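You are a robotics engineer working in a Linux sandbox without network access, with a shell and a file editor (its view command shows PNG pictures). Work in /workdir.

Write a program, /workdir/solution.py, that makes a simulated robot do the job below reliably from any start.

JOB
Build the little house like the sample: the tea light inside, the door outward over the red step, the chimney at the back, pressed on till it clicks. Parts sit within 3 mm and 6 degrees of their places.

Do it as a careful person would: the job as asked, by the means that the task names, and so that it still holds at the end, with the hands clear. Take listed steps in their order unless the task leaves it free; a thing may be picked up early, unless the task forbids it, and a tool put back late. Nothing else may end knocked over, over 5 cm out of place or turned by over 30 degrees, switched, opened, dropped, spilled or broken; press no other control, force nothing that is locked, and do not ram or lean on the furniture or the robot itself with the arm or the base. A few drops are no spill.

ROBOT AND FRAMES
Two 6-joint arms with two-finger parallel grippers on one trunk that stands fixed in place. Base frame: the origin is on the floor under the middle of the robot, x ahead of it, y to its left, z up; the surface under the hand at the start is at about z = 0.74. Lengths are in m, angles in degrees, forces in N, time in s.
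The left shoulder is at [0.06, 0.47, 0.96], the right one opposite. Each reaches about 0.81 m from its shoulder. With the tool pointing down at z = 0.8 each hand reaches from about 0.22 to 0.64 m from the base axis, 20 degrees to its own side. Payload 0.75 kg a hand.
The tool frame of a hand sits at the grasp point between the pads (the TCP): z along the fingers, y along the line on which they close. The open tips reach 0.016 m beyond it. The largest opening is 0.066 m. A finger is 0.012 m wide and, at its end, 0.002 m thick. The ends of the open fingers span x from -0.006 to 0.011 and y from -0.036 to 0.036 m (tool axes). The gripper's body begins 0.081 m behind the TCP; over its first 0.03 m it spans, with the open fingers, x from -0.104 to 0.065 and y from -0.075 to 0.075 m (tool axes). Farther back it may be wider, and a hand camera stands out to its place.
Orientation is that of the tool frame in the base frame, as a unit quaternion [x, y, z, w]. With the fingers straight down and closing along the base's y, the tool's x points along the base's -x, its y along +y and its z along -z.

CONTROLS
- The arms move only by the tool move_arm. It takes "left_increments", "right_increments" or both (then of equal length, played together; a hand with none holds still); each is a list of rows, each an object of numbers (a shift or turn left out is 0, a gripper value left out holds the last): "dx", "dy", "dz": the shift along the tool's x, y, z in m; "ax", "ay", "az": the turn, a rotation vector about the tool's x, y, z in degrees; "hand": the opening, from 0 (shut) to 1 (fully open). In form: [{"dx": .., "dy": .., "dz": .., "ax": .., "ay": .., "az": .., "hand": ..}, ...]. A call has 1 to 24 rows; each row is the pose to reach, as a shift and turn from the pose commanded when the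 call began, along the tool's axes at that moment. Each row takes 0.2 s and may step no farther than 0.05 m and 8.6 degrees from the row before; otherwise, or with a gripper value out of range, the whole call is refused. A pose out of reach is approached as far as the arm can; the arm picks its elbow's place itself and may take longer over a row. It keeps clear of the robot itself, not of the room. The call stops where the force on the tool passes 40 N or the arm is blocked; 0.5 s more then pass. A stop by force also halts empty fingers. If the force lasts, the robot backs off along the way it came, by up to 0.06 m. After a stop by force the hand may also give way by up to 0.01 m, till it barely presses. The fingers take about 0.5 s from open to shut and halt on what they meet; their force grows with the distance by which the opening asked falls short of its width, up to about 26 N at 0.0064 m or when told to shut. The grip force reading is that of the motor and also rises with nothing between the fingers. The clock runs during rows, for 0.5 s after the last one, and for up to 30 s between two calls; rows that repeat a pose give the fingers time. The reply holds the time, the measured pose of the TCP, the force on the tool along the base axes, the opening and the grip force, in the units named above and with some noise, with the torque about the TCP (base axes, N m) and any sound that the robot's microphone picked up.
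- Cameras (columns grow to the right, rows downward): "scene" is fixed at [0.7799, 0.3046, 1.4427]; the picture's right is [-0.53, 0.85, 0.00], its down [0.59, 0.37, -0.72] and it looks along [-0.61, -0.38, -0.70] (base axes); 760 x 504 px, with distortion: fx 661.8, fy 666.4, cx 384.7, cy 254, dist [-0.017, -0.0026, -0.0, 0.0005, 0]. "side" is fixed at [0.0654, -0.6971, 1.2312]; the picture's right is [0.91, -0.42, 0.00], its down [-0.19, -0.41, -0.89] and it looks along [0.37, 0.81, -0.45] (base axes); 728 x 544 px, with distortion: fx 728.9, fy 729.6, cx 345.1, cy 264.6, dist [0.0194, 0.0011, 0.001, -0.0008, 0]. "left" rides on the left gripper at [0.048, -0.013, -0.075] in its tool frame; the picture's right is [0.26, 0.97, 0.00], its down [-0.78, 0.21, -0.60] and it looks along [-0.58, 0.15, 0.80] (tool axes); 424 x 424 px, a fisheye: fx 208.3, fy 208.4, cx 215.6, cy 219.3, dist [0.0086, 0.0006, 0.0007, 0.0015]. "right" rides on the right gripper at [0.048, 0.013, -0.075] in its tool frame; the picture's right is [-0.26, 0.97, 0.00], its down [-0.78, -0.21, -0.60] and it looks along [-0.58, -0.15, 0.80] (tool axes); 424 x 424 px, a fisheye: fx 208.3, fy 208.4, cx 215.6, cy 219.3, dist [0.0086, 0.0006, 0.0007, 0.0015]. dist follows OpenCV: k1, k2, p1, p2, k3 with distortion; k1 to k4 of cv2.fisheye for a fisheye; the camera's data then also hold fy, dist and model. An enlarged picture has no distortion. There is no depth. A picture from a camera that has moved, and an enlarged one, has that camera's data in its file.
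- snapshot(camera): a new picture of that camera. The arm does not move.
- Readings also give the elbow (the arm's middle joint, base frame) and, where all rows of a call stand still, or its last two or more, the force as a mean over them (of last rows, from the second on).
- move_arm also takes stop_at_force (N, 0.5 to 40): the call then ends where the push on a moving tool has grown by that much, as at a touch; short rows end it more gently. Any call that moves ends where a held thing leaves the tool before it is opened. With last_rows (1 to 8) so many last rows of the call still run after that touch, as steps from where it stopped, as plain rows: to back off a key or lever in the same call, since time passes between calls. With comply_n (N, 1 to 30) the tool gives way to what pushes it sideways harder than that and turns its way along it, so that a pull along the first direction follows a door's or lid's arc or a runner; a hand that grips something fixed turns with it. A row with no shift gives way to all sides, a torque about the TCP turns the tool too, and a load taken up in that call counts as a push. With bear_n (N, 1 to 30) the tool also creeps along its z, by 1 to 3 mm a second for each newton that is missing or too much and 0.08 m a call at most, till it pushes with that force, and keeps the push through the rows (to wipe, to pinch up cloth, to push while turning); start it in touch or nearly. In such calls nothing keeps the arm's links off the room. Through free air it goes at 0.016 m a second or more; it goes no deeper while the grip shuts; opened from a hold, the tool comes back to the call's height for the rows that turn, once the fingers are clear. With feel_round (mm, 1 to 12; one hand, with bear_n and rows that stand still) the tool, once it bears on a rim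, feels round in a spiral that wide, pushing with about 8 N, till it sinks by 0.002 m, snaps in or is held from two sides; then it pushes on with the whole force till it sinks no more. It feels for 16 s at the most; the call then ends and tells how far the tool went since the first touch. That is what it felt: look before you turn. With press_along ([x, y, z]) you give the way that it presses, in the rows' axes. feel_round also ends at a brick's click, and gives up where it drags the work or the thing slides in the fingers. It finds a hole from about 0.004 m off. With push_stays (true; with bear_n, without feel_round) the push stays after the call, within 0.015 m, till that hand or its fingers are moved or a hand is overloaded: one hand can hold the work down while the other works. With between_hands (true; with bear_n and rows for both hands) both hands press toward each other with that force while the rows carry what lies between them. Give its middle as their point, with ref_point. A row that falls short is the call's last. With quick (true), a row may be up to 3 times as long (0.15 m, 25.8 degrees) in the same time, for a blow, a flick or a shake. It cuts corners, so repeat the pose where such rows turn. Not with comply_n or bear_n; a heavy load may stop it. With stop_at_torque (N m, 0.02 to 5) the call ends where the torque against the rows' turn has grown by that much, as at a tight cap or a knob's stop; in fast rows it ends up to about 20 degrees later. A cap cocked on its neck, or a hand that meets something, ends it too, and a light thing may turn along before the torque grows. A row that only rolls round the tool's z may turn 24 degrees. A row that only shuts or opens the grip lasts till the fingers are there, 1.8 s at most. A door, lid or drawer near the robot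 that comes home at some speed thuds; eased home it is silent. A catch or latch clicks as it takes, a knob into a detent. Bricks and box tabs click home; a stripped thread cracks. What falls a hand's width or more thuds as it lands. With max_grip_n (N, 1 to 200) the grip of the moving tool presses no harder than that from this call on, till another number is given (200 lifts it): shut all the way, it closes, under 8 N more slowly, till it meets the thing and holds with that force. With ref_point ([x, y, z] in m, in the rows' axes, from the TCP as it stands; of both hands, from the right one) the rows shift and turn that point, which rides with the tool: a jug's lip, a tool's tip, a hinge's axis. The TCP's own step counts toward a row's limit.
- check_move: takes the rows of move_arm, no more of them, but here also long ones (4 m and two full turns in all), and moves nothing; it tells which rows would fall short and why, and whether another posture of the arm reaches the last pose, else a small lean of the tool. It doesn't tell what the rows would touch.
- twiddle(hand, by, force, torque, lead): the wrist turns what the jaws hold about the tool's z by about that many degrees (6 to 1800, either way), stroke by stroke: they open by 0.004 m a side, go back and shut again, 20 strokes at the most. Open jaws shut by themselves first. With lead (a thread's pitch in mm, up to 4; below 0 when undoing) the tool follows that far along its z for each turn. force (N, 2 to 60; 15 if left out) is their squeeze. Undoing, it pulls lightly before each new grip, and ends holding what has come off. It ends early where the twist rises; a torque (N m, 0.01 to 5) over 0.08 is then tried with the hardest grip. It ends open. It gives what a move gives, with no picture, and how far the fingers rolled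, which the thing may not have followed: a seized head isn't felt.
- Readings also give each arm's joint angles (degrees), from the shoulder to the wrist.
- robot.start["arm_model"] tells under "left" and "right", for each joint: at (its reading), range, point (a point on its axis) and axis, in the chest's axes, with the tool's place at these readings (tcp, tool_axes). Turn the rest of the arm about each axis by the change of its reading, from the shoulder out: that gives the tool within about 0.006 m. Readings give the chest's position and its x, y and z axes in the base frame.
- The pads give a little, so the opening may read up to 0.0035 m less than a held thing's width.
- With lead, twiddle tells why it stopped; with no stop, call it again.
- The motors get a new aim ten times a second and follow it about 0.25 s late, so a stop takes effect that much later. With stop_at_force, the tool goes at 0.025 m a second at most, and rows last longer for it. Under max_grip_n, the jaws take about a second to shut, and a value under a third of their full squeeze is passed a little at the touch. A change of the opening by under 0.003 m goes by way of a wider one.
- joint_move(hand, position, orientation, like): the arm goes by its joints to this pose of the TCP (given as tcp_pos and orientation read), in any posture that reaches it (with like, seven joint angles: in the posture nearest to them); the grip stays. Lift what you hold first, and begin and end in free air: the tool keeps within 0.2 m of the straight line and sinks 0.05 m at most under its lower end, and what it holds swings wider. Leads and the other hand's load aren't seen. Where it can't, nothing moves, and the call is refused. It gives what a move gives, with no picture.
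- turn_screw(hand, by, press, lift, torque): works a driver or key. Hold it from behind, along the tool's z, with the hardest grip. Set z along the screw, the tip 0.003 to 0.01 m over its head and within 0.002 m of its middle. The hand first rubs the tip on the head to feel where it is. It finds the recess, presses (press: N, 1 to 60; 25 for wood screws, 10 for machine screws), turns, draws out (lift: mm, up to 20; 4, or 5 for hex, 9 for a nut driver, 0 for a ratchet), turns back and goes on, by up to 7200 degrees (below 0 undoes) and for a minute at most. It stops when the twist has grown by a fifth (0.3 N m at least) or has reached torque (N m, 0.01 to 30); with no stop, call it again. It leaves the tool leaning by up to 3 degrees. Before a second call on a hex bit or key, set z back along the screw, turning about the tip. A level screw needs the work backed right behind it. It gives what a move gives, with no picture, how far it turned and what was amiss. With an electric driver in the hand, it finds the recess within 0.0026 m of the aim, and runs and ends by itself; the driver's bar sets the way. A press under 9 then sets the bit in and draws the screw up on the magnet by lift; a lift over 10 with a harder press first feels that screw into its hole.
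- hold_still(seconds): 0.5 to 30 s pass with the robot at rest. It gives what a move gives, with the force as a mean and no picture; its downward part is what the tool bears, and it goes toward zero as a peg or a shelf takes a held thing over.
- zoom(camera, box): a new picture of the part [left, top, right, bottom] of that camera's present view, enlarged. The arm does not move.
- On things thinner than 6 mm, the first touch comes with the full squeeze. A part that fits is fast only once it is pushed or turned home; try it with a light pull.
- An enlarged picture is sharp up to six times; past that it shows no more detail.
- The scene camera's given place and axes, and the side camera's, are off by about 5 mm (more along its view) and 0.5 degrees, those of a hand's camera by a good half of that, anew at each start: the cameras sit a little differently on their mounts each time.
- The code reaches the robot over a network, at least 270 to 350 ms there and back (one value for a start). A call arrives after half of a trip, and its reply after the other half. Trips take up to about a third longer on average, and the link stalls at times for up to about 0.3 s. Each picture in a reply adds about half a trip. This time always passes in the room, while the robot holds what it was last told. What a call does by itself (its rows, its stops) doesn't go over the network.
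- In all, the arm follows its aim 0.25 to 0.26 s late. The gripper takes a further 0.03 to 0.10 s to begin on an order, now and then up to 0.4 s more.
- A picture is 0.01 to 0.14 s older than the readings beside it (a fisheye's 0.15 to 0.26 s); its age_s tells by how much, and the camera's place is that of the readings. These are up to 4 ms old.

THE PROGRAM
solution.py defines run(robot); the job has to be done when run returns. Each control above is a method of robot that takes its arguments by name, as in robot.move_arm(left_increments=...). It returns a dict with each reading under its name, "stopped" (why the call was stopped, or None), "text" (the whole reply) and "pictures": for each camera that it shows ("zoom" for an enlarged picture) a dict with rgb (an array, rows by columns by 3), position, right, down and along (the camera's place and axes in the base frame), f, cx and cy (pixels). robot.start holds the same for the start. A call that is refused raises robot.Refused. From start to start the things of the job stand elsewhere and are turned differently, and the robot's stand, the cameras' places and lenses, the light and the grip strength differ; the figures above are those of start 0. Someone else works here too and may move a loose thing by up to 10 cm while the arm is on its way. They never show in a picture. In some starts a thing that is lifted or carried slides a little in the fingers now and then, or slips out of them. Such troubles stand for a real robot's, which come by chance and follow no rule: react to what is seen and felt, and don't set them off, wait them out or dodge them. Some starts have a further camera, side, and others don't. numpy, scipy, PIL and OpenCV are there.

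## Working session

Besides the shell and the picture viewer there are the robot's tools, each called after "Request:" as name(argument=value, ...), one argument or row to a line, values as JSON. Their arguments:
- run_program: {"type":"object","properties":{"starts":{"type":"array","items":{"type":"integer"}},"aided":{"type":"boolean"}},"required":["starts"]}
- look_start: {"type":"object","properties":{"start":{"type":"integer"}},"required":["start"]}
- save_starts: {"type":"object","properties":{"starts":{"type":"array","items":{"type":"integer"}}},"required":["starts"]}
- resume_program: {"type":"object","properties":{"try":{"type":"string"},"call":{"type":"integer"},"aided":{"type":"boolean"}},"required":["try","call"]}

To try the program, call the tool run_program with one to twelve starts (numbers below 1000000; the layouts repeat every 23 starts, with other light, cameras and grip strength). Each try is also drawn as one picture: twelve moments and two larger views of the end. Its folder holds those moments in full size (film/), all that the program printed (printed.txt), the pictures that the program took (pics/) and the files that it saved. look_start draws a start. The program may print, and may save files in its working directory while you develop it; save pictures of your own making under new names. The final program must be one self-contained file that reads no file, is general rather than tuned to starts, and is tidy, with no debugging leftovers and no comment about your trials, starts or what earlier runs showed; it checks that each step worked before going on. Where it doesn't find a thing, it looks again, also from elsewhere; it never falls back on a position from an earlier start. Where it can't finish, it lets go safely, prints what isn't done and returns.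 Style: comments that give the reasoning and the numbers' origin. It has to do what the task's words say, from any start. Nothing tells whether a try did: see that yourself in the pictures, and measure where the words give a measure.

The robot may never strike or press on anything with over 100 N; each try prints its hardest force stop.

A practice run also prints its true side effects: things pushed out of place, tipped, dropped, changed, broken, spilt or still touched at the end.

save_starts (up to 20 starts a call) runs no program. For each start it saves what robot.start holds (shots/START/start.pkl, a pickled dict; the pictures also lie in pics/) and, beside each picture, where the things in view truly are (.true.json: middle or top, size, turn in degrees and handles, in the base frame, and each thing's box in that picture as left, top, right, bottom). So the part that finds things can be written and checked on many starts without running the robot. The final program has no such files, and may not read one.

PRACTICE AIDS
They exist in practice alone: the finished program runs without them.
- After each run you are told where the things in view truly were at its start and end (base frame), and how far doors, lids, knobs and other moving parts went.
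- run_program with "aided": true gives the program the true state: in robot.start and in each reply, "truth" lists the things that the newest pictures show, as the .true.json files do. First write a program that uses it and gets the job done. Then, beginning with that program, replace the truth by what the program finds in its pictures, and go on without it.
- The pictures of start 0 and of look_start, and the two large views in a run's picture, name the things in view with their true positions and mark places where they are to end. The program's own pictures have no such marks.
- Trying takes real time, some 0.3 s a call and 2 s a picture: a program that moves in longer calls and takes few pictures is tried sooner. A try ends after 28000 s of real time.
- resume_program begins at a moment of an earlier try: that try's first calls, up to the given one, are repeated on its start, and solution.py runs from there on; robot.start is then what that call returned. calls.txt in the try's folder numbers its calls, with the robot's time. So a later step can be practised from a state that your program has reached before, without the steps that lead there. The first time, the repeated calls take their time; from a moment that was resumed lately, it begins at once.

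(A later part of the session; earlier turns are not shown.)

```bash
cd /workdir && cat src/00_header.py src/40_arm.py src/45_sight.py
```

```text
"""Builds the little house: tea light, side walls, gables, roof and chimney, in that order.

The parts have about a millimetre of play, while the arms and cameras are off by ten. So nothing
is done blind: the edges of the parts' shapes are fitted to the pictures, and before each grasp
and each insertion the part and its goal are measured in the same picture. If no arm reaches both
a part and its seat, the base is first slid to where one does.

After every step the program looks at what stands where and picks the next step from that, so a
part that was moved, has slipped or sits badly is simply sought and fetched again.
"""

# ----------------------------------------------------------------------------------------------
# The arms.
# ----------------------------------------------------------------------------------------------

DOWN = turn("y", 180)                           # fingers down, closing along y
UPPER_ARM, UPPER_ARM_BEND = 305.85, 11.227      # link sizes, from the robot's arm model
FOREARM, HAND = 300.0, 199.8
OPENING = 66.0
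PADS_GIVE = 3.5         # the opening reads up to this much less than a held thing's width
FULL_GRIP = 200.0       # this number lifts the limit on the grip's force
# Friction holds each joint until its aim leads by about this much (measured by slow sweeps).
FRICTION = np.array([0.24, 0.65, 0.48, 0.13, 0.10, 0.40])
SHAKE = FRICTION * (2.6, -2.8, 2.7, 3.3, 3.3, 2.2)     # the motors' lag passes on about a third of it
STIFFNESS = np.array([1.0, 3.8, 3.8, 1.3, 0.65, 0.25])  # N m a degree, from pressing on the work
LONGEST_SPAN = 598.0    # from shoulder to wrist, with the elbow still bent by 18 degrees
MARGIN_SPARE = 11.0     # plans keep this many degrees more off the joints' limits than moves must
JOINT_ERROR = np.array([1.0, 1.0, 1.0, 2.2, 2.2, 2.2])  # adds up to the 2 to 6 degrees told of the hand
# What fixed offsets of the joints leave unexplained of the hand's true pose; it goes with posture.
POSTURE_ERROR = np.array([0.8, 0.8, 0.8, 0.35, 0.35, 0.35])


class Joints(Node):
    """An arm's chain of joints. Here `local` and the error are the offsets of their readings."""

    def __init__(self, world, side):
        super().__init__(world, local=np.zeros(6), spread=JOINT_ERROR)
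        self.sign = -1 if side == "left" else 1
        self.shoulder = np.array([60.0, -470.0 * self.sign, 960.0])
        self.readings = np.zeros(6)

    def elbow(self, joints):
        """The forearm's frame: at the elbow, with z towards the wrist."""
        return (shift(*self.shoulder) @ turn("z", self.sign * joints[0]) @ turn("y", joints[1] + UPPER_ARM_BEND)
                @ shift(z=UPPER_ARM) @ turn("y", joints[2] - UPPER_ARM_BEND))

    def forward(self, joints):
        return (self.elbow(joints) @ shift(z=FOREARM) @ turn("z", self.sign * joints[3]) @ turn("y", joints[4])
                @ turn("z", self.sign * joints[5]) @ shift(z=HAND))

    def inverse(self, pose):
        """Joint angles (elbow up) for a pose or an array of poses; a straight arm if too far."""
        wrist = pose[..., :3, 3] - HAND * pose[..., :3, 2] - self.shoulder
        x, y, z = np.moveaxis(wrist, -1, 0)
        span = np.clip(norm(wrist, axis=-1), 50, UPPER_ARM + FOREARM - 0.01)
        waist = np.arctan2(y, x)
        upper = np.arctan2(np.hypot(x, y), z) - np.arccos(
            (UPPER_ARM ** 2 + span ** 2 - FOREARM ** 2) / (2 * UPPER_ARM * span))
        bend = np.arccos((span ** 2 - UPPER_ARM ** 2 - FOREARM ** 2) / (2 * UPPER_ARM * FOREARM))
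        cw, sw, cf, sf = np.cos(waist), np.sin(waist), np.cos(upper + bend), np.sin(upper + bend)
        forearm = np.array([[cw * cf, sw * cf, -sf], [-sw, cw, 0 * cw], [cw * sf, sw * sf, cf]])
        m = np.moveaxis(forearm, (0, 1), (-2, -1)) @ pose[..., :3, :3]
        angles = np.stack([self.sign * waist, upper, bend, self.sign * np.arctan2(m[..., 1, 2], m[..., 0, 2]),
                           np.arccos(np.clip(m[..., 2, 2], -1, 1)),
                           self.sign * np.arctan2(m[..., 2, 1], -m[..., 2, 0])], -1)
        return np.degrees(angles) + (0, -UPPER_ARM_BEND, UPPER_ARM_BEND, 0, 0, 0)

    def jacobian(self, joints):
        """The tool's motion in its own frame for one degree of each joint."""
        back = inv(self.forward(joints))
        return np.transpose([to_six(back @ self.forward(joints + 0.01 * e)) for e in np.eye(6)]) / 0.01

    @property
    def pose(self):
        return self.forward(self.readings + self.local)

    def own_rates(self):
        return self.jacobian(self.readings + self.local)

    def nudge(self, error):
        self.local = self.local + error


class Trouble(Exception):
    """A step did not work out as planned. The job is given up if that recurs more often than `patience`."""
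    patience = 3


class Missing(Trouble):
    """A thing was not found, although it was sought all round."""
    patience = 1


class Link:
    """The calls to the robot. Sounds are collected, whichever reply tells of them."""

    def __init__(self, robot):
        self.robot, self.start, self.heard = robot, robot.start, ""

    def call(self, control, **arguments):
        try:
            reply = getattr(self.robot, control)(**arguments)
        except self.robot.Refused as refusal:
            raise Trouble(f"{control} was refused: {refusal}") from refusal
        self.heard += str(reply.get("heard") or "")
        return reply


class Arm(Node):
    """One arm. Poses are true poses of the tool; joint angles are as the motors read them."""

    def __init__(self, link, world, side):
        self.link, self.side, self.joints = link, side, Joints(world, side)
        super().__init__(world, self.joints, spread=POSTURE_ERROR)
        self.fingers = [Body(world, "finger", shape, self) for shape in FINGERS]
        self.palm, self.forearm = Body(world, "hand", PALM, self), Body(world, "forearm", LIMB, self)
        self.held, self.grasp, self.pinching = None, None, False
        self.read(link.start)
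        self.start_afresh()
        mount = inv(self.pose) @ View(link.start["pictures"][side]).stated_pose
        self.eye = Node(world, self, mount, (2.2, 2.2, 4.0, 0.3, 0.3, 0.3))

    def start_afresh(self):
        """Rows count from the commanded pose, which no reply tells: `aim` is the estimate of it."""
        self.goal = self.joints.readings
        self.aim, self.aim_is_rough = self.joints.forward(self.goal - self.sag(self.goal)), True
        self.lead = np.zeros(6)     # how far the joints' aims run ahead of their goals

    def forward(self, joints):
        return self.joints.forward(joints + self.joints.local) @ self.local

    def inverse(self, pose):
        return self.joints.inverse(pose @ inv(self.local)) - self.joints.local

    @property
    def goal_pose(self):
        return self.forward(self.goal)

    def margin(self, pose):
        """Degrees left to the nearest joint limit, straight elbow or straight wrist."""
        joints = self.inverse(pose)
        low, high = (-60, -60, 36, -165, 15, -168), (110, 75, 150, 165, 120, 168)
        return np.minimum(joints - low, high - joints).min(-1)

    @staticmethod
    def sag(joints):
        """How far gravity bends shoulder and elbow beyond their aims (fitted to readings)."""
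        upper, fore = np.sin(np.radians([joints[1] + UPPER_ARM_BEND, joints[1] + joints[2]]))
        return np.array([0, 0.71 * upper + 0.33 * fore, 0.77 * fore, 0, 0, 0])

    def read(self, reply):
        """Takes the joint angles, sharpened by the TCP's position, which is read more finely."""
        joints = np.delete(reply[self.side + "_joint angles"], 2)
        pose = self.joints.forward(joints)
        rates = self.joints.jacobian(joints)[:3]
        missing = apply(inv(pose), np.array(reply[self.side + "_tcp_pos"]) * 1000)
        joints = joints + rates.T @ np.linalg.solve(rates @ rates.T + 6 * np.eye(3), missing)
        keep = np.exp(-norm(joints - self.joints.readings) / 60)
        self.local = from_six(keep * to_six(self.local))
        self.loosen(POSTURE_ERROR * np.sqrt(1 - keep ** 2), keep=keep)
        self.joints.readings = joints
        self.width = reply[self.side + "_grip_width"] * 1000
        for finger, side in zip(self.fingers, (-1, 1)):
            finger.local = shift(y=side * self.width / 2)
        self.forearm.local = inv(pose) @ self.joints.elbow(joints)

    def send(self, aims, width=None, **options):
        """Plays joint aims, each in one row if the limits on a row's step allow."""
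        poses = [self.aim]
        for joints in aims:
            poses += stages(poses[-1], self.joints.forward(joints - self.sag(joints)), 46, 8.2)
        for first in range(1, len(poses), 24):
            batch = poses[first:first + 24]
            steps = [to_six(inv(self.aim) @ pose) / (1e3, 1e3, 1e3, 1, 1, 1) for pose in batch]
            rows = [dict(zip(("dx", "dy", "dz", "ax", "ay", "az"), step.tolist())) for step in steps]
            if width is not None:
                rows[0]["hand"] = float(np.clip(width / OPENING, 0, 1))
            reply = self.link.call("move_arm", **{self.side + "_increments": rows}, **options)
            self.read(reply)
            self.aim = batch[-1]
            stopped = reply["stopped"] or "fell short" * ("out of reach" in reply["text"])
            if stopped:
                self.start_afresh()
            if self.held and (self.width < min(self.grasp.width - PADS_GIVE, 0.7 * self.grasp.width)
                              or "left the tool" in stopped):
                lost, self.held = self.held, None
                lost.lose()
                raise Trouble(f"the {lost.name} slipped out of the fingers")
            if stopped:
                raise Trouble(f"the {self.side} arm was stopped on its way")

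    def follow(self, goals):
        """Goes through joint goals, each joint's aim leading by its friction in the way it turns."""
        aims = []
        for goal in goals:
            self.lead = np.clip(self.lead + 6 * (goal - self.goal), -FRICTION, FRICTION)
            self.goal = goal
            aims.append(goal + self.lead)
        self.send(aims)

    def overreach(self, pose):
        """How far, and which way, the wrist would be beyond the arm's reach at this pose."""
        out = apply(pose, (0, 0, -HAND)) - self.joints.shoulder
        return unit(out) * max(norm(out) - LONGEST_SPAN, 0)

    def within_reach(self, pose):
        """The pose, unless it is too far. Then the hand leans by up to 3 degrees about the foot of
        what it holds, which the slots' play allows, and for the rest it comes nearer."""
        foot = apply(pose, self.held.local[:3, 3] if self.held else TIP)
        lever = apply(pose, (0, 0, -HAND)) - foot
        lean = np.clip(np.degrees(np.cross(self.overreach(pose), lever) / (lever @ lever)), -3, 3)
        pose = from_six(np.r_[foot, lean]) @ shift(*-foot) @ pose
        return shift(*-self.overreach(pose)) @ pose

    def line(self, start, end, step):
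        """Joint goals along a straight line, at most `step` mm and 6 degrees apart."""
        return [self.inverse(self.within_reach(pose)) for pose in stages(start, end, step, 6)]

    def swing(self, start, end, step):
        """Joint goals from one set of angles to another, at most `step` mm and 7 degrees apart."""
        poses = [self.forward(q) for q in np.linspace(start, end, 9)]
        sixes = np.array([to_six(inv(a) @ b) for a, b in zip(poses, poses[1:])])
        count = int(8 * max(norm(sixes[:, :3], axis=1).max() / step, norm(sixes[:, 3:], axis=1).max() / 7)) + 1
        return list(np.linspace(start, end, count + 1)[1:])

    def move(self, pose, step=15.0):
        goals = self.line(self.goal_pose, pose, step)
        self.follow(goals + goals[-1:])

    def glide(self, pose, step=1.5, push=0.0):
        """A slow move with shaking aims. The shake hardly moves the joints, but it frees them from
        friction, and as it fades they come to rest close to their goals.

        At the end the fingertips push straight down with `push` N. Just aiming lower would also
        shove the work sideways, as the joints are not equally soft."""
        sunk = min((self.pose - self.goal_pose)[2, 3], 0) if push else 0    # a push must not begin by lifting
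        goals = self.line(shift(z=sunk) @ self.goal_pose, pose, step)
        self.goal = goals[-1]
        levers = np.degrees(pose[2, :3] @ self.joints.jacobian(self.goal)[:3]) / 1000
        self.lead = -push * levers / STIFFNESS
        if push:
            goals += list(np.linspace(self.goal, self.goal + self.lead, 6)[1:])
        sizes = [1.0] * len(goals) + [*np.linspace(1, 0.35, 11), 0.0]
        goals += goals[-1:] * 12
        self.send([goal + SHAKE * (-1) ** i * size for i, (goal, size) in enumerate(zip(goals, sizes))])

    def settle(self, pose, gain):
        """Glides to a pose in free air. Where the hand comes to rest tells how far off `aim` is."""
        self.glide(pose, 4.0)
        miss = inv(self.joints.forward(self.goal)) @ self.joints.forward(self.joints.readings)
        self.aim = self.aim @ from_six(gain * to_six(miss))

    def find_aim(self):
        if self.aim_is_rough:
            for gain in (1.0, 0.5):
                self.settle(self.goal_pose, gain)
            self.aim_is_rough = False

    def steer(self, pose, tolerance, point=TIP, tries=4):
        """Comes to rest in free air with a point of the tool's frame on its goal."""
        if norm(self.overreach(pose)) > 14 or self.margin(self.within_reach(pose)) < -MARGIN_SPARE:
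            raise Trouble(f"the {self.side} arm does not reach there")
        if norm((pose - self.goal_pose)[:3, 3]) > 8:
            self.move(pose, 8.0)
        misses = []
        for gain in (0.5, 0.35, 0.3, 0.25)[:tries]:
            self.settle(pose, gain)
            misses.append(apply(self.pose, point) - apply(self.goal_pose, point))
            if norm(misses[-1] * (1, 1, 0.4)) < tolerance:
                return
            # Friction leaves the hand now on one side, now on the other. What blocks it leaves it
            # always on the same side, and never too low.
            if norm(np.maximum(sum(misses[1:]), (-np.inf, -np.inf, 0)) * (1, 1, 0.7)) > 10:
                self.aim_is_rough = True
                raise Trouble(f"something is in the way of the {self.side} hand")

    def grip(self, width, force=FULL_GRIP):
        self.pinching = not width
        self.send([self.goal + self.lead] * (2 if width else 5), width, max_grip_n=force)

    def relax(self):
        """Takes the aims back to where the joints are, so that nothing springs on letting go."""
        self.glide(self.pose, 5.0)


# ----------------------------------------------------------------------------------------------
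# Looking and searching.
# ----------------------------------------------------------------------------------------------

SEEN = 0.45     # wrong poses seldom get more than a third of their edge points borne out
GONE = 0.2      # even in deep shade, more are found of a thing that is there
SURE = 0.55     # a search picks the best of many poses, so it must ask for more
CLEARLY_SEEN = 0.65     # a part that has turned a little in the fingers may still get half
CLEARLY_BETTER = 0.2    # by chance, a wrong pose beats the right one by up to half of this
SHOT_ERROR = (0.25, 0.25, 0.5, 0.05, 0.05, 0.1)     # allows for lenses and shapes not being exact
GUESSED = np.array([8.0, 8.0, 0.0, 0.0, 0.0, 8.0])  # how far off `guesses` is
CLIMBED = np.array([2.0, 2.0, 2.0, 6.0, 6.0, 6.0])  # how far off `likely_poses` is
IN_SLOT = np.array([0.3, 0.25, 0.1, 1.5, 0.2, 0.6])  # how far off a wall in a slot is
TILE = 110.0    # half the side of the squares in which the table is searched
TILES = grid((310, 530), (-440, -220, 0, 220))
CELL = 5.0
CELL_X, CELL_Y = np.arange(150, 720, CELL), np.arange(-500, 400, CELL)


def cells_at(points):
    """The indices of the table's cells under these points."""
    return tuple(np.clip(((points[..., k] - cells[0]) / CELL).round().astype(int), 0, len(cells) - 1)
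                 for k, cells in enumerate((CELL_X, CELL_Y)))


class Verdicts(dict):
    """For each body whether it is there. One picture that shows it is enough; a body that hardly
    shows in any is left out."""

    def __init__(self):
        super().__init__()
        self.found = defaultdict(list)

    def note(self, body, found, fit_is_good):
        self.found[body].extend(found)
        borne_out = share(found) * fit_is_good
        if borne_out > SEEN or len(found) > 20 and borne_out < GONE:
            self[body] = self.get(body) or borne_out > SEEN

    def agree(self, body, enough):
        """Whether the pictures bear the body out when taken together: from one side, it may look
        right although it has turned."""
        return len(self.found[body]) < 40 or np.mean(self.found[body]) > enough


class Sight:
    """All cameras, and the ways to use them."""

    def __init__(self, link, world, arms):
        self.link, self.world = link, world
        views = {name: View(picture) for name, picture in link.start["pictures"].items()}
        self.lenses, self.mounts = views, {arm.side: arm.eye for arm in arms}
        self.fixed = [name for name in ("scene", "side") if name in views]
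        for name in self.fixed:
            self.mounts[name] = Node(world, None, views[name].stated_pose, (4, 4, 8, 0.45, 0.45, 0.45))
        self.shot, self.first_views = Node(world), {}
        self.votes = np.zeros((2, len(CELL_X), len(CELL_Y)), int)   # for bare table, and against

    def picture(self, camera, points=None):
        """A new picture; enlarged on these points, if any (None if they are out of view)."""
        lens, mount = self.lenses[camera], self.mounts[camera]
        if points is None:
            view = View(self.link.call("snapshot", camera=camera)["pictures"][camera], self.shot)
        else:
            # The rim of a fisheye would take up most of the enlarged picture.
            rim = 0.1 * lens.size if lens.lens == "fisheye" else np.zeros(2)
            pixels = lens.pixels(apply(inv(mount.pose), points))
            low, high = np.maximum(pixels.min(0) - 14, rim), np.minimum(pixels.max(0) + 14, lens.size - rim)
            if (high - low).min() < 24:
                return None
            box = [int(x) for x in (*low, *high)]
            view = View(self.link.call("zoom", camera=camera, box=box)["pictures"]["zoom"], self.shot)
        view.mount, view.pose = mount, mount.pose
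        return view

    def keep(self, view):
        """Fixes a view's camera and the arms in it where they are, so that it can be used later."""
        view.mount = Node(self.world, None, view.mount.pose)
        view.others = [Placed(body.shape, body.pose) for body in self.world.bodies()]
        return view

    def open(self, view):
        self.shot.put(view.mount.pose, SHOT_ERROR, view.mount)
        view.pose = self.shot.pose
        return view

    def undo(self, view, state):
        self.world.restore(state)
        view.pose = self.shot.pose

    def match(self, views, *groups, enough=SEEN):
        """Fits each group of bodies in turn to each view, keeping the good fits. Gives `Verdicts`."""
        verdicts = Verdicts()
        for view in map(self.open, filter(None, views)):
            for bodies in groups:
                state, fit = self.world.state(), Fit(view, bodies)
                good = share(fit.found) > (enough if bodies is groups[-1] else SEEN)
                for body in bodies:
                    found = fit.points(body)
                    if good and len(found) > 20 and share(found) < 1 - CLEARLY_BETTER:
                        found = self.try_leanings(view, body, found)
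                    verdicts.note(body, found, good)
                if not good:
                    self.undo(view, state)
        return verdicts

    def try_leanings(self, view, body, found):
        """Lets a wall that fits badly lean another way, if that is clearly better. Gives its `found`."""
        before = self.world.state()
        best = max(share(found) + CLEARLY_BETTER, SURE), found, before
        for pose in body.leanings():
            body.put(pose, IN_SLOT, body.parent)
            leaning = Fit(view, [body]).found
            if share(leaning) > best[0] and leaning.sum() > found.sum():    # it must not win by hiding edges
                best = share(leaning), leaning, self.world.state()
            self.undo(view, before)
        self.undo(view, best[2])
        return best[1]

    def look(self, cameras, *groups, focus=None, enough=SEEN):
        """Like `match`, in an enlarged picture of each camera."""
        if focus is None:
            focus = np.vstack([body.corners for bodies in groups for body in bodies])
        return self.match((self.picture(camera, focus) for camera in cameras), *groups, enough=enough)

    def try_poses(self, views, body, poses, spread):
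        """Leaves the body at the pose that fits best, and tells how well that is."""
        before, outcomes = self.world.state(), []
        for pose in poses:
            self.world.restore(before)
            body.put(pose, spread, pivot=pose @ shift(*body.shape.middle))
            body.tie_to(views[0].mount)
            fits = [Fit(self.open(view), [body]) for view in views]
            marks = np.concatenate([fit.points(material=body.shape.mark) for fit in fits])
            # A pose that hides the mark is a little less sure than one that shows it rightly.
            marked = min((marks.sum() + 3) / (len(marks) + 10) / 0.35, 1)
            score = share(np.concatenate([fit.found for fit in fits])) * marked * body.has_room()
            outcomes.append((score, self.world.state()))
        score, state = max(outcomes, key=lambda outcome: outcome[0])
        self.world.restore(state)
        return score

    def search(self, camera, bodies):
        """Looks with one camera for bodies that stand on the table; those found become known."""
        box = grid((-TILE - 50, TILE + 50), (-TILE - 50, TILE + 50), (0, 80))
        views = [(self.picture(camera, box + (*tile, TABLE_Z)), tile) for tile in TILES]
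        for body in bodies:
            found = []
            for view, tile in views:
                if view:
                    found += guesses(self.open(view), body.shape, body.turns, tile, TILE, self.world.bodies())
            for _ in range(3):
                found = sorted((guess for guess in found if guess[0] > 0.3), key=lambda guess: -guess[0])
                if body.known or not found:
                    break
                near = [norm((pose - found[0][1])[:3, 3]) < body.shape.radius for _, pose in found]
                self.confirm(camera, body, [pose for (_, pose), here in zip(found, near) if here][:16])
                found = [guess for guess, here in zip(found, near) if not here]

    def confirm(self, camera, body, poses):
        """Tries guessed poses in a close view, and then the best one turned half round. The holder
        looks most alike when it is also shifted by one slot."""
        before = self.world.state()
        view = self.picture(camera, apply(poses[0], body.shape.corners))
        if view:
            self.try_poses([view], body, poses, GUESSED)
            pose = body.pose
            self.world.restore(before)
            twins = [pose @ shift(x) @ turn("z", 180) for x in (0, -SLOT_PITCH, SLOT_PITCH)]
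            if self.try_poses([view], body, [pose, *twins], GUESSED / 2) > SURE:
                body.regain()
            else:
                self.world.restore(before)

    def redness(self, view, door_pose):
        """For the points of a gable's door at this pose that a view shows, how red they are."""
        points, eye = apply(door_pose, DOOR_POINTS), view.pose[:3, 3]
        rays, pixels = unit(points - eye), view.project(points)
        depth = cast(eye, rays, self.world.bodies())[0]
        shown = view.shows(pixels) & (depth > norm(points - eye, axis=1)) & (rays @ door_pose[:3, 1] > 0.2)
        return view.likeness(sample(view.rgb, pixels[None])[0], RED)[shown]

    def changes(self, size):
        """The two places where the fixed cameras show most that is new and not known, of about this size."""
        cells, change = grid(CELL_X, CELL_Y, [TABLE_Z + 10]), 0.0
        for camera, then in self.first_views.items():
            now, eye = self.keep(self.picture(camera)), then.pose[:3, 3]
            edges = cv2.blur(edge_maps(200 * (now.rgb + 20) / (then.rgb + 20)).max(0), (5, 5))
            hidden = np.isfinite(cast(eye, unit(cells - eye), then.others + now.others)[0]).reshape(len(CELL_X), -1)
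            pixels = now.project(cells).reshape(*hidden.shape, 2)
            change += sample(edges, pixels) * (now.shows(pixels) & ~binary_dilation(hidden, iterations=2))
        change = cv2.GaussianBlur(change * binary_dilation(self.votes[0], iterations=20), None, size / CELL / 2).ravel()
        first = cells[change.argmax()]
        return [first, cells[np.argmax(change * (norm(cells - first, axis=1) > 2 * size))]]

    def map_table(self, view):
        """Notes which cells of the table this view shows bare and which it shows covered."""
        cells, eye = grid(CELL_X, CELL_Y, [TABLE_Z]), view.pose[:3, 3]
        hidden = np.isfinite(cast(eye, unit(cells - eye), self.world.bodies())[0])
        pixels = view.project(cells).reshape(len(CELL_X), len(CELL_Y), 2)
        shown = view.shows(pixels) & ~binary_dilation(hidden.reshape(pixels.shape[:2]), iterations=2)
        colours = sample(view.rgb, pixels) / view.white
        bare = (colours.min(-1) > 0.55) & (colours.min(-1) > 0.78 * colours.max(-1))   # stains and shade pass
        # A white thing shows only by its sharp edges.
        sharp = sample(cv2.dilate(edge_maps(view.rgb).max(0), None), pixels) > 0.9
        bare &= ~binary_dilation(shown & sharp, iterations=2)
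        self.votes += [shown & bare, shown & ~bare]
```

```bash
cd /workdir && cat src/55_scout.py src/25_world.py; cat dev/ed.py mk.sh dev/cfg.py
```

```text
# ----------------------------------------------------------------------------------------------
# Getting about, and keeping track of the things.
# ----------------------------------------------------------------------------------------------

# How far off a thing may be (shifts and turns in its own frame; for a held one, at the fingertips).
NUDGED = np.array([1.5, 1.5, 0.0, 0.0, 0.0, 1.0])
LET_GO = np.array([1.0, 1.0, 1.5, 2.5, 2.5, 2.0])
PINCHED = np.array([1.5, 0.3, 1.5, 1.5, 2.5, 1.5])
SLIPPED = np.array([6.0, 0.3, 6.0, 3.0, 15.0, 3.0])
HUNT_REACH = 55.0   # how far round one place a fallen part is sought in one set of pictures


class Scout:
    """Knows the things of the job and where they are."""

    def __init__(self, robot):
        self.link, self.world = Link(robot), World()
        self.arms = [Arm(self.link, self.world, side) for side in ("left", "right")]
        self.sight = Sight(self.link, self.world, self.arms)
        eyes = [self.sight.mounts[camera].pose[:3, 3] for camera in self.sight.fixed]
        self.parking = {arm: parking_pose(arm, eyes) for arm in self.arms}
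        thing = partial(Thing, self.world)
        self.sample, self.holder = thing("sample", HOUSE), thing("holder", HOLDER)
        self.base = thing("base", BASE, BASE_GRASPS)
        on_base, in_holder = partial(places, self.base, TAB), partial(places, self.holder, TAB, (0, 180))
        self.light = thing("tea light", TEA_LIGHT, LIGHT_GRASPS, LIGHT_RESCUES, on_base(ROUND, LIGHT_SEAT), steady=35)
        sides = [thing("side wall", SIDE_WALL, SIDE_GRASPS, SIDE_RESCUES, on_base((0, 180), seat),
                       in_holder(*SIDE_SLOTS)) for seat in SIDE_SEATS]
        # The door's gable gets its door once a picture has shown where that is.
        self.door, self.window = self.gables = [
            thing(name, WINDOW_GABLE, GABLE_GRASPS, GABLE_RESCUES, on_base(angles, seat), in_holder(*GABLE_SLOTS))
            for name, angles, seat in (("door gable", [0], DOOR_SEAT), ("window gable", (0, 180), WINDOW_SEAT))]
        self.roof = thing("roof", ROOF, ROOF_GRASPS, ROOF_RESCUES, places(self.base, 0, [0], ROOF_SEAT), steady=20)
        self.chimney = thing("chimney", CHIMNEY, CHIMNEY_GRASPS, CHIMNEY_RESCUES,
                             places(self.roof, PEG, ROUND, CHIMNEY_SEAT), steady=14)
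        # The side walls go before the gables: between two gables they would have only 0.5 mm to spare.
        self.walls = sides + self.gables
        self.parts = [self.light, *self.walls, self.roof, self.chimney]
        for wall, slot in zip(self.walls, SIDE_SLOTS + GABLE_SLOTS):
            wall.put(self.holder.pose @ slot, IN_SLOT, self.holder)
            wall.regain()
        self.holder.lose()

    def other(self, arm):
        return self.arms[arm is self.arms[0]]

    def go(self, arm, goal, opening=None):
        obstacles = obstacles_of(self.world, *(arm.held.stack() if arm.held else ()))
        other = self.other(arm)
        way = arm.held and plan_carry(arm, goal, obstacles, self.covered)
        obstacles += arm_at(other, other.pose, other.width)
        arm.follow(way or plan_way(arm, goal, obstacles, max(arm.width, opening or 0)))
        # The more the posture has changed, the farther off the estimate of the aim can be.
        arm.aim_is_rough |= norm((arm.pose - arm.goal_pose)[:3, 3]) > 9
        arm.find_aim()
        if opening and not arm.held and abs(opening - arm.width) > 0.5:
            arm.grip(opening)

    def travel(self, arm, goal, opening=None):
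        """Takes an arm to a pose, after the other one has made room (unless it holds out a part)."""
        self.park(self.other(arm))
        self.go(arm, goal, opening)

    def park(self, *arms):
        for arm in arms:
            if not arm.held and norm((arm.pose - self.parking[arm])[:3, 3]) > 50:
                self.go(arm, self.parking[arm])

    def look_round(self, arm):
        """A wide picture of all that stands on the table, which corrects the arm's offsets."""
        standing = [thing for thing in things_of(self.world) if thing.family()[0].parent is None]
        view, state = self.sight.picture(arm.side), self.world.state()
        for doubt in (EXACT, JOINT_ERROR / 2) if standing else ():
            arm.joints.loosen(doubt)
            if any(self.sight.match([view], standing).values()):
                self.sight.map_table(view)
                return
        self.world.restore(state)

    def hand_cameras(self, points, count, arms=None, facing=UP):
        """Brings hand cameras to see these points from several sides, and names each in its turn."""
        arms = arms or [arm for arm in self.arms if arm.held] or self.arms
        views = viewpoints(arms, points, count, facing)
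        for arm, pose in sorted(views, key=lambda view: view[0] is not views[0][0]):
            self.travel(arm, pose, OPENING)
            self.look_round(arm)
            yield arm.side

    def cameras(self, points, count, facing=UP):
        yield from self.sight.fixed
        yield from self.hand_cameras(points, count, facing=facing)

    def survey(self):
        """Finds all things, and measures the errors of both arms by them and by their own fingers."""
        self.park(*self.arms)
        for arm in self.arms:
            arm.find_aim()
        self.review()
        for camera in self.sight.fixed:
            self.sight.first_views[camera] = view = self.sight.keep(self.sight.picture(camera))
            self.sight.map_table(view)
        for arm in self.arms:
            thing = min(self.holder, self.base, key=lambda thing: norm(thing.middle - arm.joints.shoulder))
            for camera in self.hand_cameras(thing.corners, 1, [arm]):
                for opening in (OPENING, 30):
                    arm.grip(opening)
                    self.sight.look([camera], arm.fingers, focus=apply(arm.pose, grid((-15, 20), (-55, 55), (-10, 16))))
                self.look_round(arm)
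                self.sight.look([camera], thing.stack())
        self.find_door()

    def find_door(self):
        """Looks which gable in the holder has the red door, and on which side."""
        slots = self.door.slots
        for slot in slots:
            for camera in self.cameras(apply(slot.pose, DOOR_POINTS), 2, facing=-slot.pose[:3, 1]):
                view = self.sight.picture(camera, np.vstack([body.corners for body in self.holder.stack()]))
                if any(self.sight.match([view], self.holder.stack()).values()):
                    reds = [share(self.sight.redness(view, place.pose), 12) for place in slots]
                    if max(reds) > SEEN:
                        index = np.argmax(reds)
                        self.door.shape = self.door.own_shape = DOOR_GABLE
                        self.door.put(slots[index].pose, IN_SLOT, self.holder)
                        self.window.put(slots[index - 2].pose, IN_SLOT, self.holder)
                        return
        self.holder.lose()
        self.holder.upset = True    # so that it is sought with all cameras
        raise Trouble("no gable shows a door")

    def review(self):
        """Makes sure that all things are still where they were, and looks for those that are not."""
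        families = [thing.stack() for thing in things_of(self.world) if thing.parent is None]
        for family in families:
            family[0].loosen(NUDGED, on_table(*family[0].middle[:2]))
        # The wide picture is too coarse to measure by; it only tells what needs a closer look.
        state = self.world.state()
        verdicts = self.sight.match([self.sight.picture("scene")], *families)
        self.world.restore(state)
        for family in families:
            doubtful = [thing for thing in family if not verdicts.get(thing, thing.parent)
                        and not (thing is self.light and thing.done)]   # the walls shade it too much
            if doubtful:
                self.inspect(family, doubtful)
        # The sample is found first, so that its roof and chimney are not taken for the loose ones.
        missing = [thing for thing in (self.sample, self.base, self.holder, self.roof, *self.walls, self.light,
                                       self.chimney) if not thing.found]
        if missing:
            self.find(missing)

    def inspect(self, family, doubtful):
        missed = []
        for camera in self.cameras(np.vstack([thing.corners for thing in doubtful]), 2):
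            verdicts = self.sight.look([camera], family)
            doubtful = [thing for thing in doubtful if not verdicts.get(thing)]
            missed += [] if camera in self.sight.fixed else verdicts
            if not doubtful:
                break
        for thing in doubtful:
            if thing in missed and thing.known:
                thing.lose()

    def find(self, things):
        self.park(*self.arms)
        standing = [thing for thing in things if not thing.upset]
        for camera in self.sweep() if standing else ():
            self.sight.search(camera, standing)
            standing = [thing for thing in standing if not thing.found]
            if not standing:
                break
        for thing in things:
            if not thing.found:
                self.hunt(thing)

    def sweep(self):
        """Names the fixed cameras, then brings hand cameras over the table, strip by strip. They look
        away from the robot, so that even at the table's edge a dark thing shows against white."""
        yield from self.sight.fixed
        for x, y in [*grid([290], (-50, 100, -200, -350)), *grid([410], (-275, -125, 25, 175))]:
            points = grid((x - 60, x, x + 60), (y - 60, y + 60), [TABLE_Z + 10])
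            yield from self.hand_cameras(points, 1, facing=np.array([-1.0, 0.0, 0.2]))

    def hunt(self, thing):
        """Looks for a thing in any position: where the table has changed, where it was, and round that."""
        last, searched = thing.middle, []
        changed = self.sight.changes(thing.shape.radius) if self.sight.first_views else []
        ring = [last + 1.7 * HUNT_REACH * turn("z", angle)[:3, 0] for angle in ROUND[::2]]
        for centre in [*changed[:1], last, *changed[1:], *ring]:
            if all(norm((centre - other)[:2]) > HUNT_REACH / 3 for other in searched):
                searched.append(centre)
                score, place = self.hunt_at(thing, centre, 0.8)
                if SEEN < score and not thing.found:    # it may lie partly outside these pictures
                    self.hunt_at(thing, place, SURE)
                if thing.found:
                    return
        raise Missing(f"the {thing.name} is not to be found")

    def hunt_at(self, thing, centre, enough):
        """Tells how well and where the thing fits best near a centre; with enough, it counts as found."""
        centre, reach = np.r_[centre[:2], TABLE_Z + 30], HUNT_REACH + thing.shape.radius / 2
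        top = max([60, *(other.corners[:, 2].max() - TABLE_Z for other in things_of(self.world)
                         if norm((other.middle - centre)[:2]) < reach)])
        rings = (reach, 5), (reach / 2, 15), (reach / 4, 35), (reach / 2, top + 20)
        points = np.array([(*spot, TABLE_Z + z) for radius, z in rings for spot in circle(*centre[:2], radius, 12)])
        views = [self.sight.keep(view) for camera in self.cameras(points, 3)
                 for view in [self.sight.picture(camera, points)] if view]
        poses = likely_poses(views, thing.shape, centre, HUNT_REACH, things_of(self.world))
        poses += [place.pose for place in thing.vacant([*thing.seats[:1], *thing.slots])
                  if norm(place.pose[:2, 3] - centre[:2]) < HUNT_REACH]
        state = self.world.state()
        score, place = self.sight.try_poses(views, thing, poses, CLIMBED), thing.middle
        if score > enough:
            thing.regain()
            self.settle(thing)
        else:
            self.world.restore(state)
        return score, place

    @staticmethod
    def settle(thing):
        """Notes how a thing that was found again lies: it may have fallen into a seat or a slot."""
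        pose = thing.pose
        if thing.is_round:      # its grasps are laid out from its x axis, so take one that is level
            pose = pose @ turn("z", bearing(pose[2]) + 90)
        thing.put(pose, LET_GO / 2, *thing.homes())
        thing.upset = thing.parent is None and thing.rescues is not None

    def unsettle(self, thing):
        """Whatever the hand has touched may have moved a little, with all that is joined to it."""
        for body in thing.family():
            if body.parent is None:
                body.loosen(NUDGED, on_table(*body.middle[:2]))
            elif body in self.walls or body is self.roof:
                body.loosen(NUDGED if body is self.roof else IN_SLOT * (0.5, 0.3, 0, 1, 0, 0.5))

    def covered(self, points):
        """Whether something other than the job's things is on the table at these points, or no table."""
        sides = ConvexHull(np.vstack([thing.corners[:, :2] for thing in things_of(self.world)])).equations
        amid = (grid(CELL_X, CELL_Y, [1]) @ sides.T).max(1).reshape(len(CELL_X), -1) < 15
        bare, not_bare = self.sight.votes
        taken = np.uint8((2 * bare <= not_bare) & ((not_bare > 0) | ~amid))
        # Specks of under 25 by 45 mm are stains and shadows.
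        taken = np.maximum(*[cv2.morphologyEx(taken, cv2.MORPH_OPEN, np.ones(size)) for size in ((5, 9), (9, 5))])
        return taken[cells_at(points)] > 0

    def spots_for(self, part, wish, keep_free=()):
        return free_spots(self.arms, part, self.covered, [*keep_free, *obstacles_of(self.world, *part.stack())], wish)


# ----------------------------------------------------------------------------------------------
# What is known about the room. Arms, cameras and things form a tree of poses, and one Kalman
# filter holds the doubt about all of them. So a picture of the base also corrects the arm that
# took it, and a picture of the fingers corrects the camera's mount.
# ----------------------------------------------------------------------------------------------

EXACT = np.zeros(6)
Placed = namedtuple("Placed", "shape pose")     # a shape at a pose that is only thought of


class World:
    def __init__(self):
        self.nodes, self.doubt = [], np.zeros((0, 0))
        Body(self, "trunk", TRUNK, Node(self))

    def state(self):
        return [(node.parent, node.local) for node in self.nodes], self.doubt.copy()

    def restore(self, state):
        for node, link in zip(self.nodes, state[0]):
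            node.parent, node.local = link
        self.doubt = state[1].copy()

    def bodies(self):
        return [node for node in self.nodes if isinstance(node, Body) and node.known]


class Node:
    """A pose relative to a parent (or the room). Its error is a small motion in its own frame."""

    def __init__(self, world, parent=None, local=np.eye(4), spread=EXACT):
        self.world, self.parent, self.local = world, parent, local
        self.block = slice(len(world.doubt), len(world.doubt) + 6)
        world.nodes.append(self)
        world.doubt = np.pad(world.doubt, (0, 6))
        self.loosen(spread)

    @property
    def pose(self):
        return self.parent.pose @ self.local if self.parent else self.local

    def own_rates(self):
        return np.eye(6)

    def nudge(self, error):
        self.local = self.local @ from_six(error)

    def rates(self, frame):
        """How this node moves, in the given frame, with each of the world's errors."""
        rates = self.parent.rates(frame) if self.parent else np.zeros((6, len(self.world.doubt)))
        rates[:, self.block] = carry(inv(frame) @ self.pose) @ self.own_rates()
        return rates

    def loosen(self, spread, pivot=None, keep=1.0):
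        """Adds doubt: shifts and turns in the pivot's frame. `keep` scales the doubt that was there."""
        root = np.diag(spread) if pivot is None else carry(inv(self.pose) @ pivot) * spread
        doubt = self.world.doubt
        doubt[self.block] *= keep
        doubt[:, self.block] *= keep
        doubt[self.block, self.block] += root @ root.T

    def put(self, pose, spread, parent=None, pivot=None):
        self.parent, self.local = parent, inv(parent.pose) @ pose if parent else pose
        self.loosen(spread, pivot, keep=0.0)


class Body(Node):
    """A node with a shape. It counts in pictures and as an obstacle while its place is known."""

    def __init__(self, world, name, shape, parent=None):
        super().__init__(world, parent)
        self.name, self.shape, self.own_shape = name, shape, shape
        self.found = parent is not None
        self.upset = False      # it has fallen, and may lie in any position

    @property
    def known(self):
        return self.found and getattr(self.parent, "known", True)

    @property
    def middle(self):
        return apply(self.pose, self.shape.middle)

    @property
    def corners(self):
        return apply(self.pose, self.shape.corners)

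    def stack(self):
        """The body with all that stands on it."""
        return [self] + [body for node in self.world.nodes if node.parent is self for body in node.stack()]

    def family(self):
        """The whole stack that the body belongs to."""
        return self.parent.family() if isinstance(self.parent, Body) else self.stack()

    def leanings(self):
        """The poses in which a wall can rest in its slot: once pushed, it stays leaning by 5 to 13 degrees."""
        if self.shape not in (SIDE_WALL, DOOR_GABLE, WINDOW_GABLE) or not isinstance(self.parent, Body):
            return []
        upright = shift(*self.pose[:3, 3]) @ turn("z", yaw_of(self.pose))
        return [upright @ turn("x", angle) for angle in (0, -6, 6, -11, 11)]

    def tie_to(self, camera):
        """A body that was placed on the table by a camera's picture errs with that camera."""
        rates, ray = camera.rates(self.pose), apply(inv(self.pose), camera.pose[:3, 3])
        rates[:3] -= np.outer(ray / ray[2], rates[2])
        rates[3:5] = 0
        mix = np.eye(len(self.world.doubt))
        mix[self.block] += rates
        self.world.doubt = mix @ self.world.doubt @ mix.T

    def lose(self):
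        """Until it is found again, the body and what stands on it are sought as one shape."""
        self.found, self.upset = False, self.upset or self.parent is not None
        self.put(self.pose, EXACT)
        if self.stack()[1:]:
            pieces = [(body.own_shape, inv(self.pose) @ body.pose) for body in self.stack()]
            self.shape = joined(*pieces, mark=self.own_shape.mark or BURNT)

    def regain(self):
        self.found, self.shape = True, self.own_shape


import os;os.chdir('/workdir')
def sub(f,a,b,n=1):
    import glob;f=f if '/' in f else glob.glob(f'src/{f}*')[0]
    s=open(f).read();assert s.count(a)>=1,(f,a);open(f,'w').write(s.replace(a,b) if n==0 else s.replace(a,b,n))
def cut(f,a,b,new):
    import glob;f=f if '/' in f else glob.glob(f'src/{f}*')[0]
    s=open(f).read();i=s.index(a);j=s.index(b,i+1) if b else len(s);open(f,'w').write(s[:i]+new+s[j:])
cd /workdir && python3 build.py dev/draw.py dev/rec.py dev/trace.py "$@"
_N=int(_os.getcwd().split('start')[-1]) if 'start' in _os.getcwd() else 0
_rinit=Rec.__init__
def _ri(s,r):
    _rinit(s,r)
    if _N%2: s.start={**s.start,'pictures':{k:v for k,v in s.start['pictures'].items() if k!='side'}};s.log[0]=('start',{},s.start);print('no side')
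Rec.__init__=_ri
```

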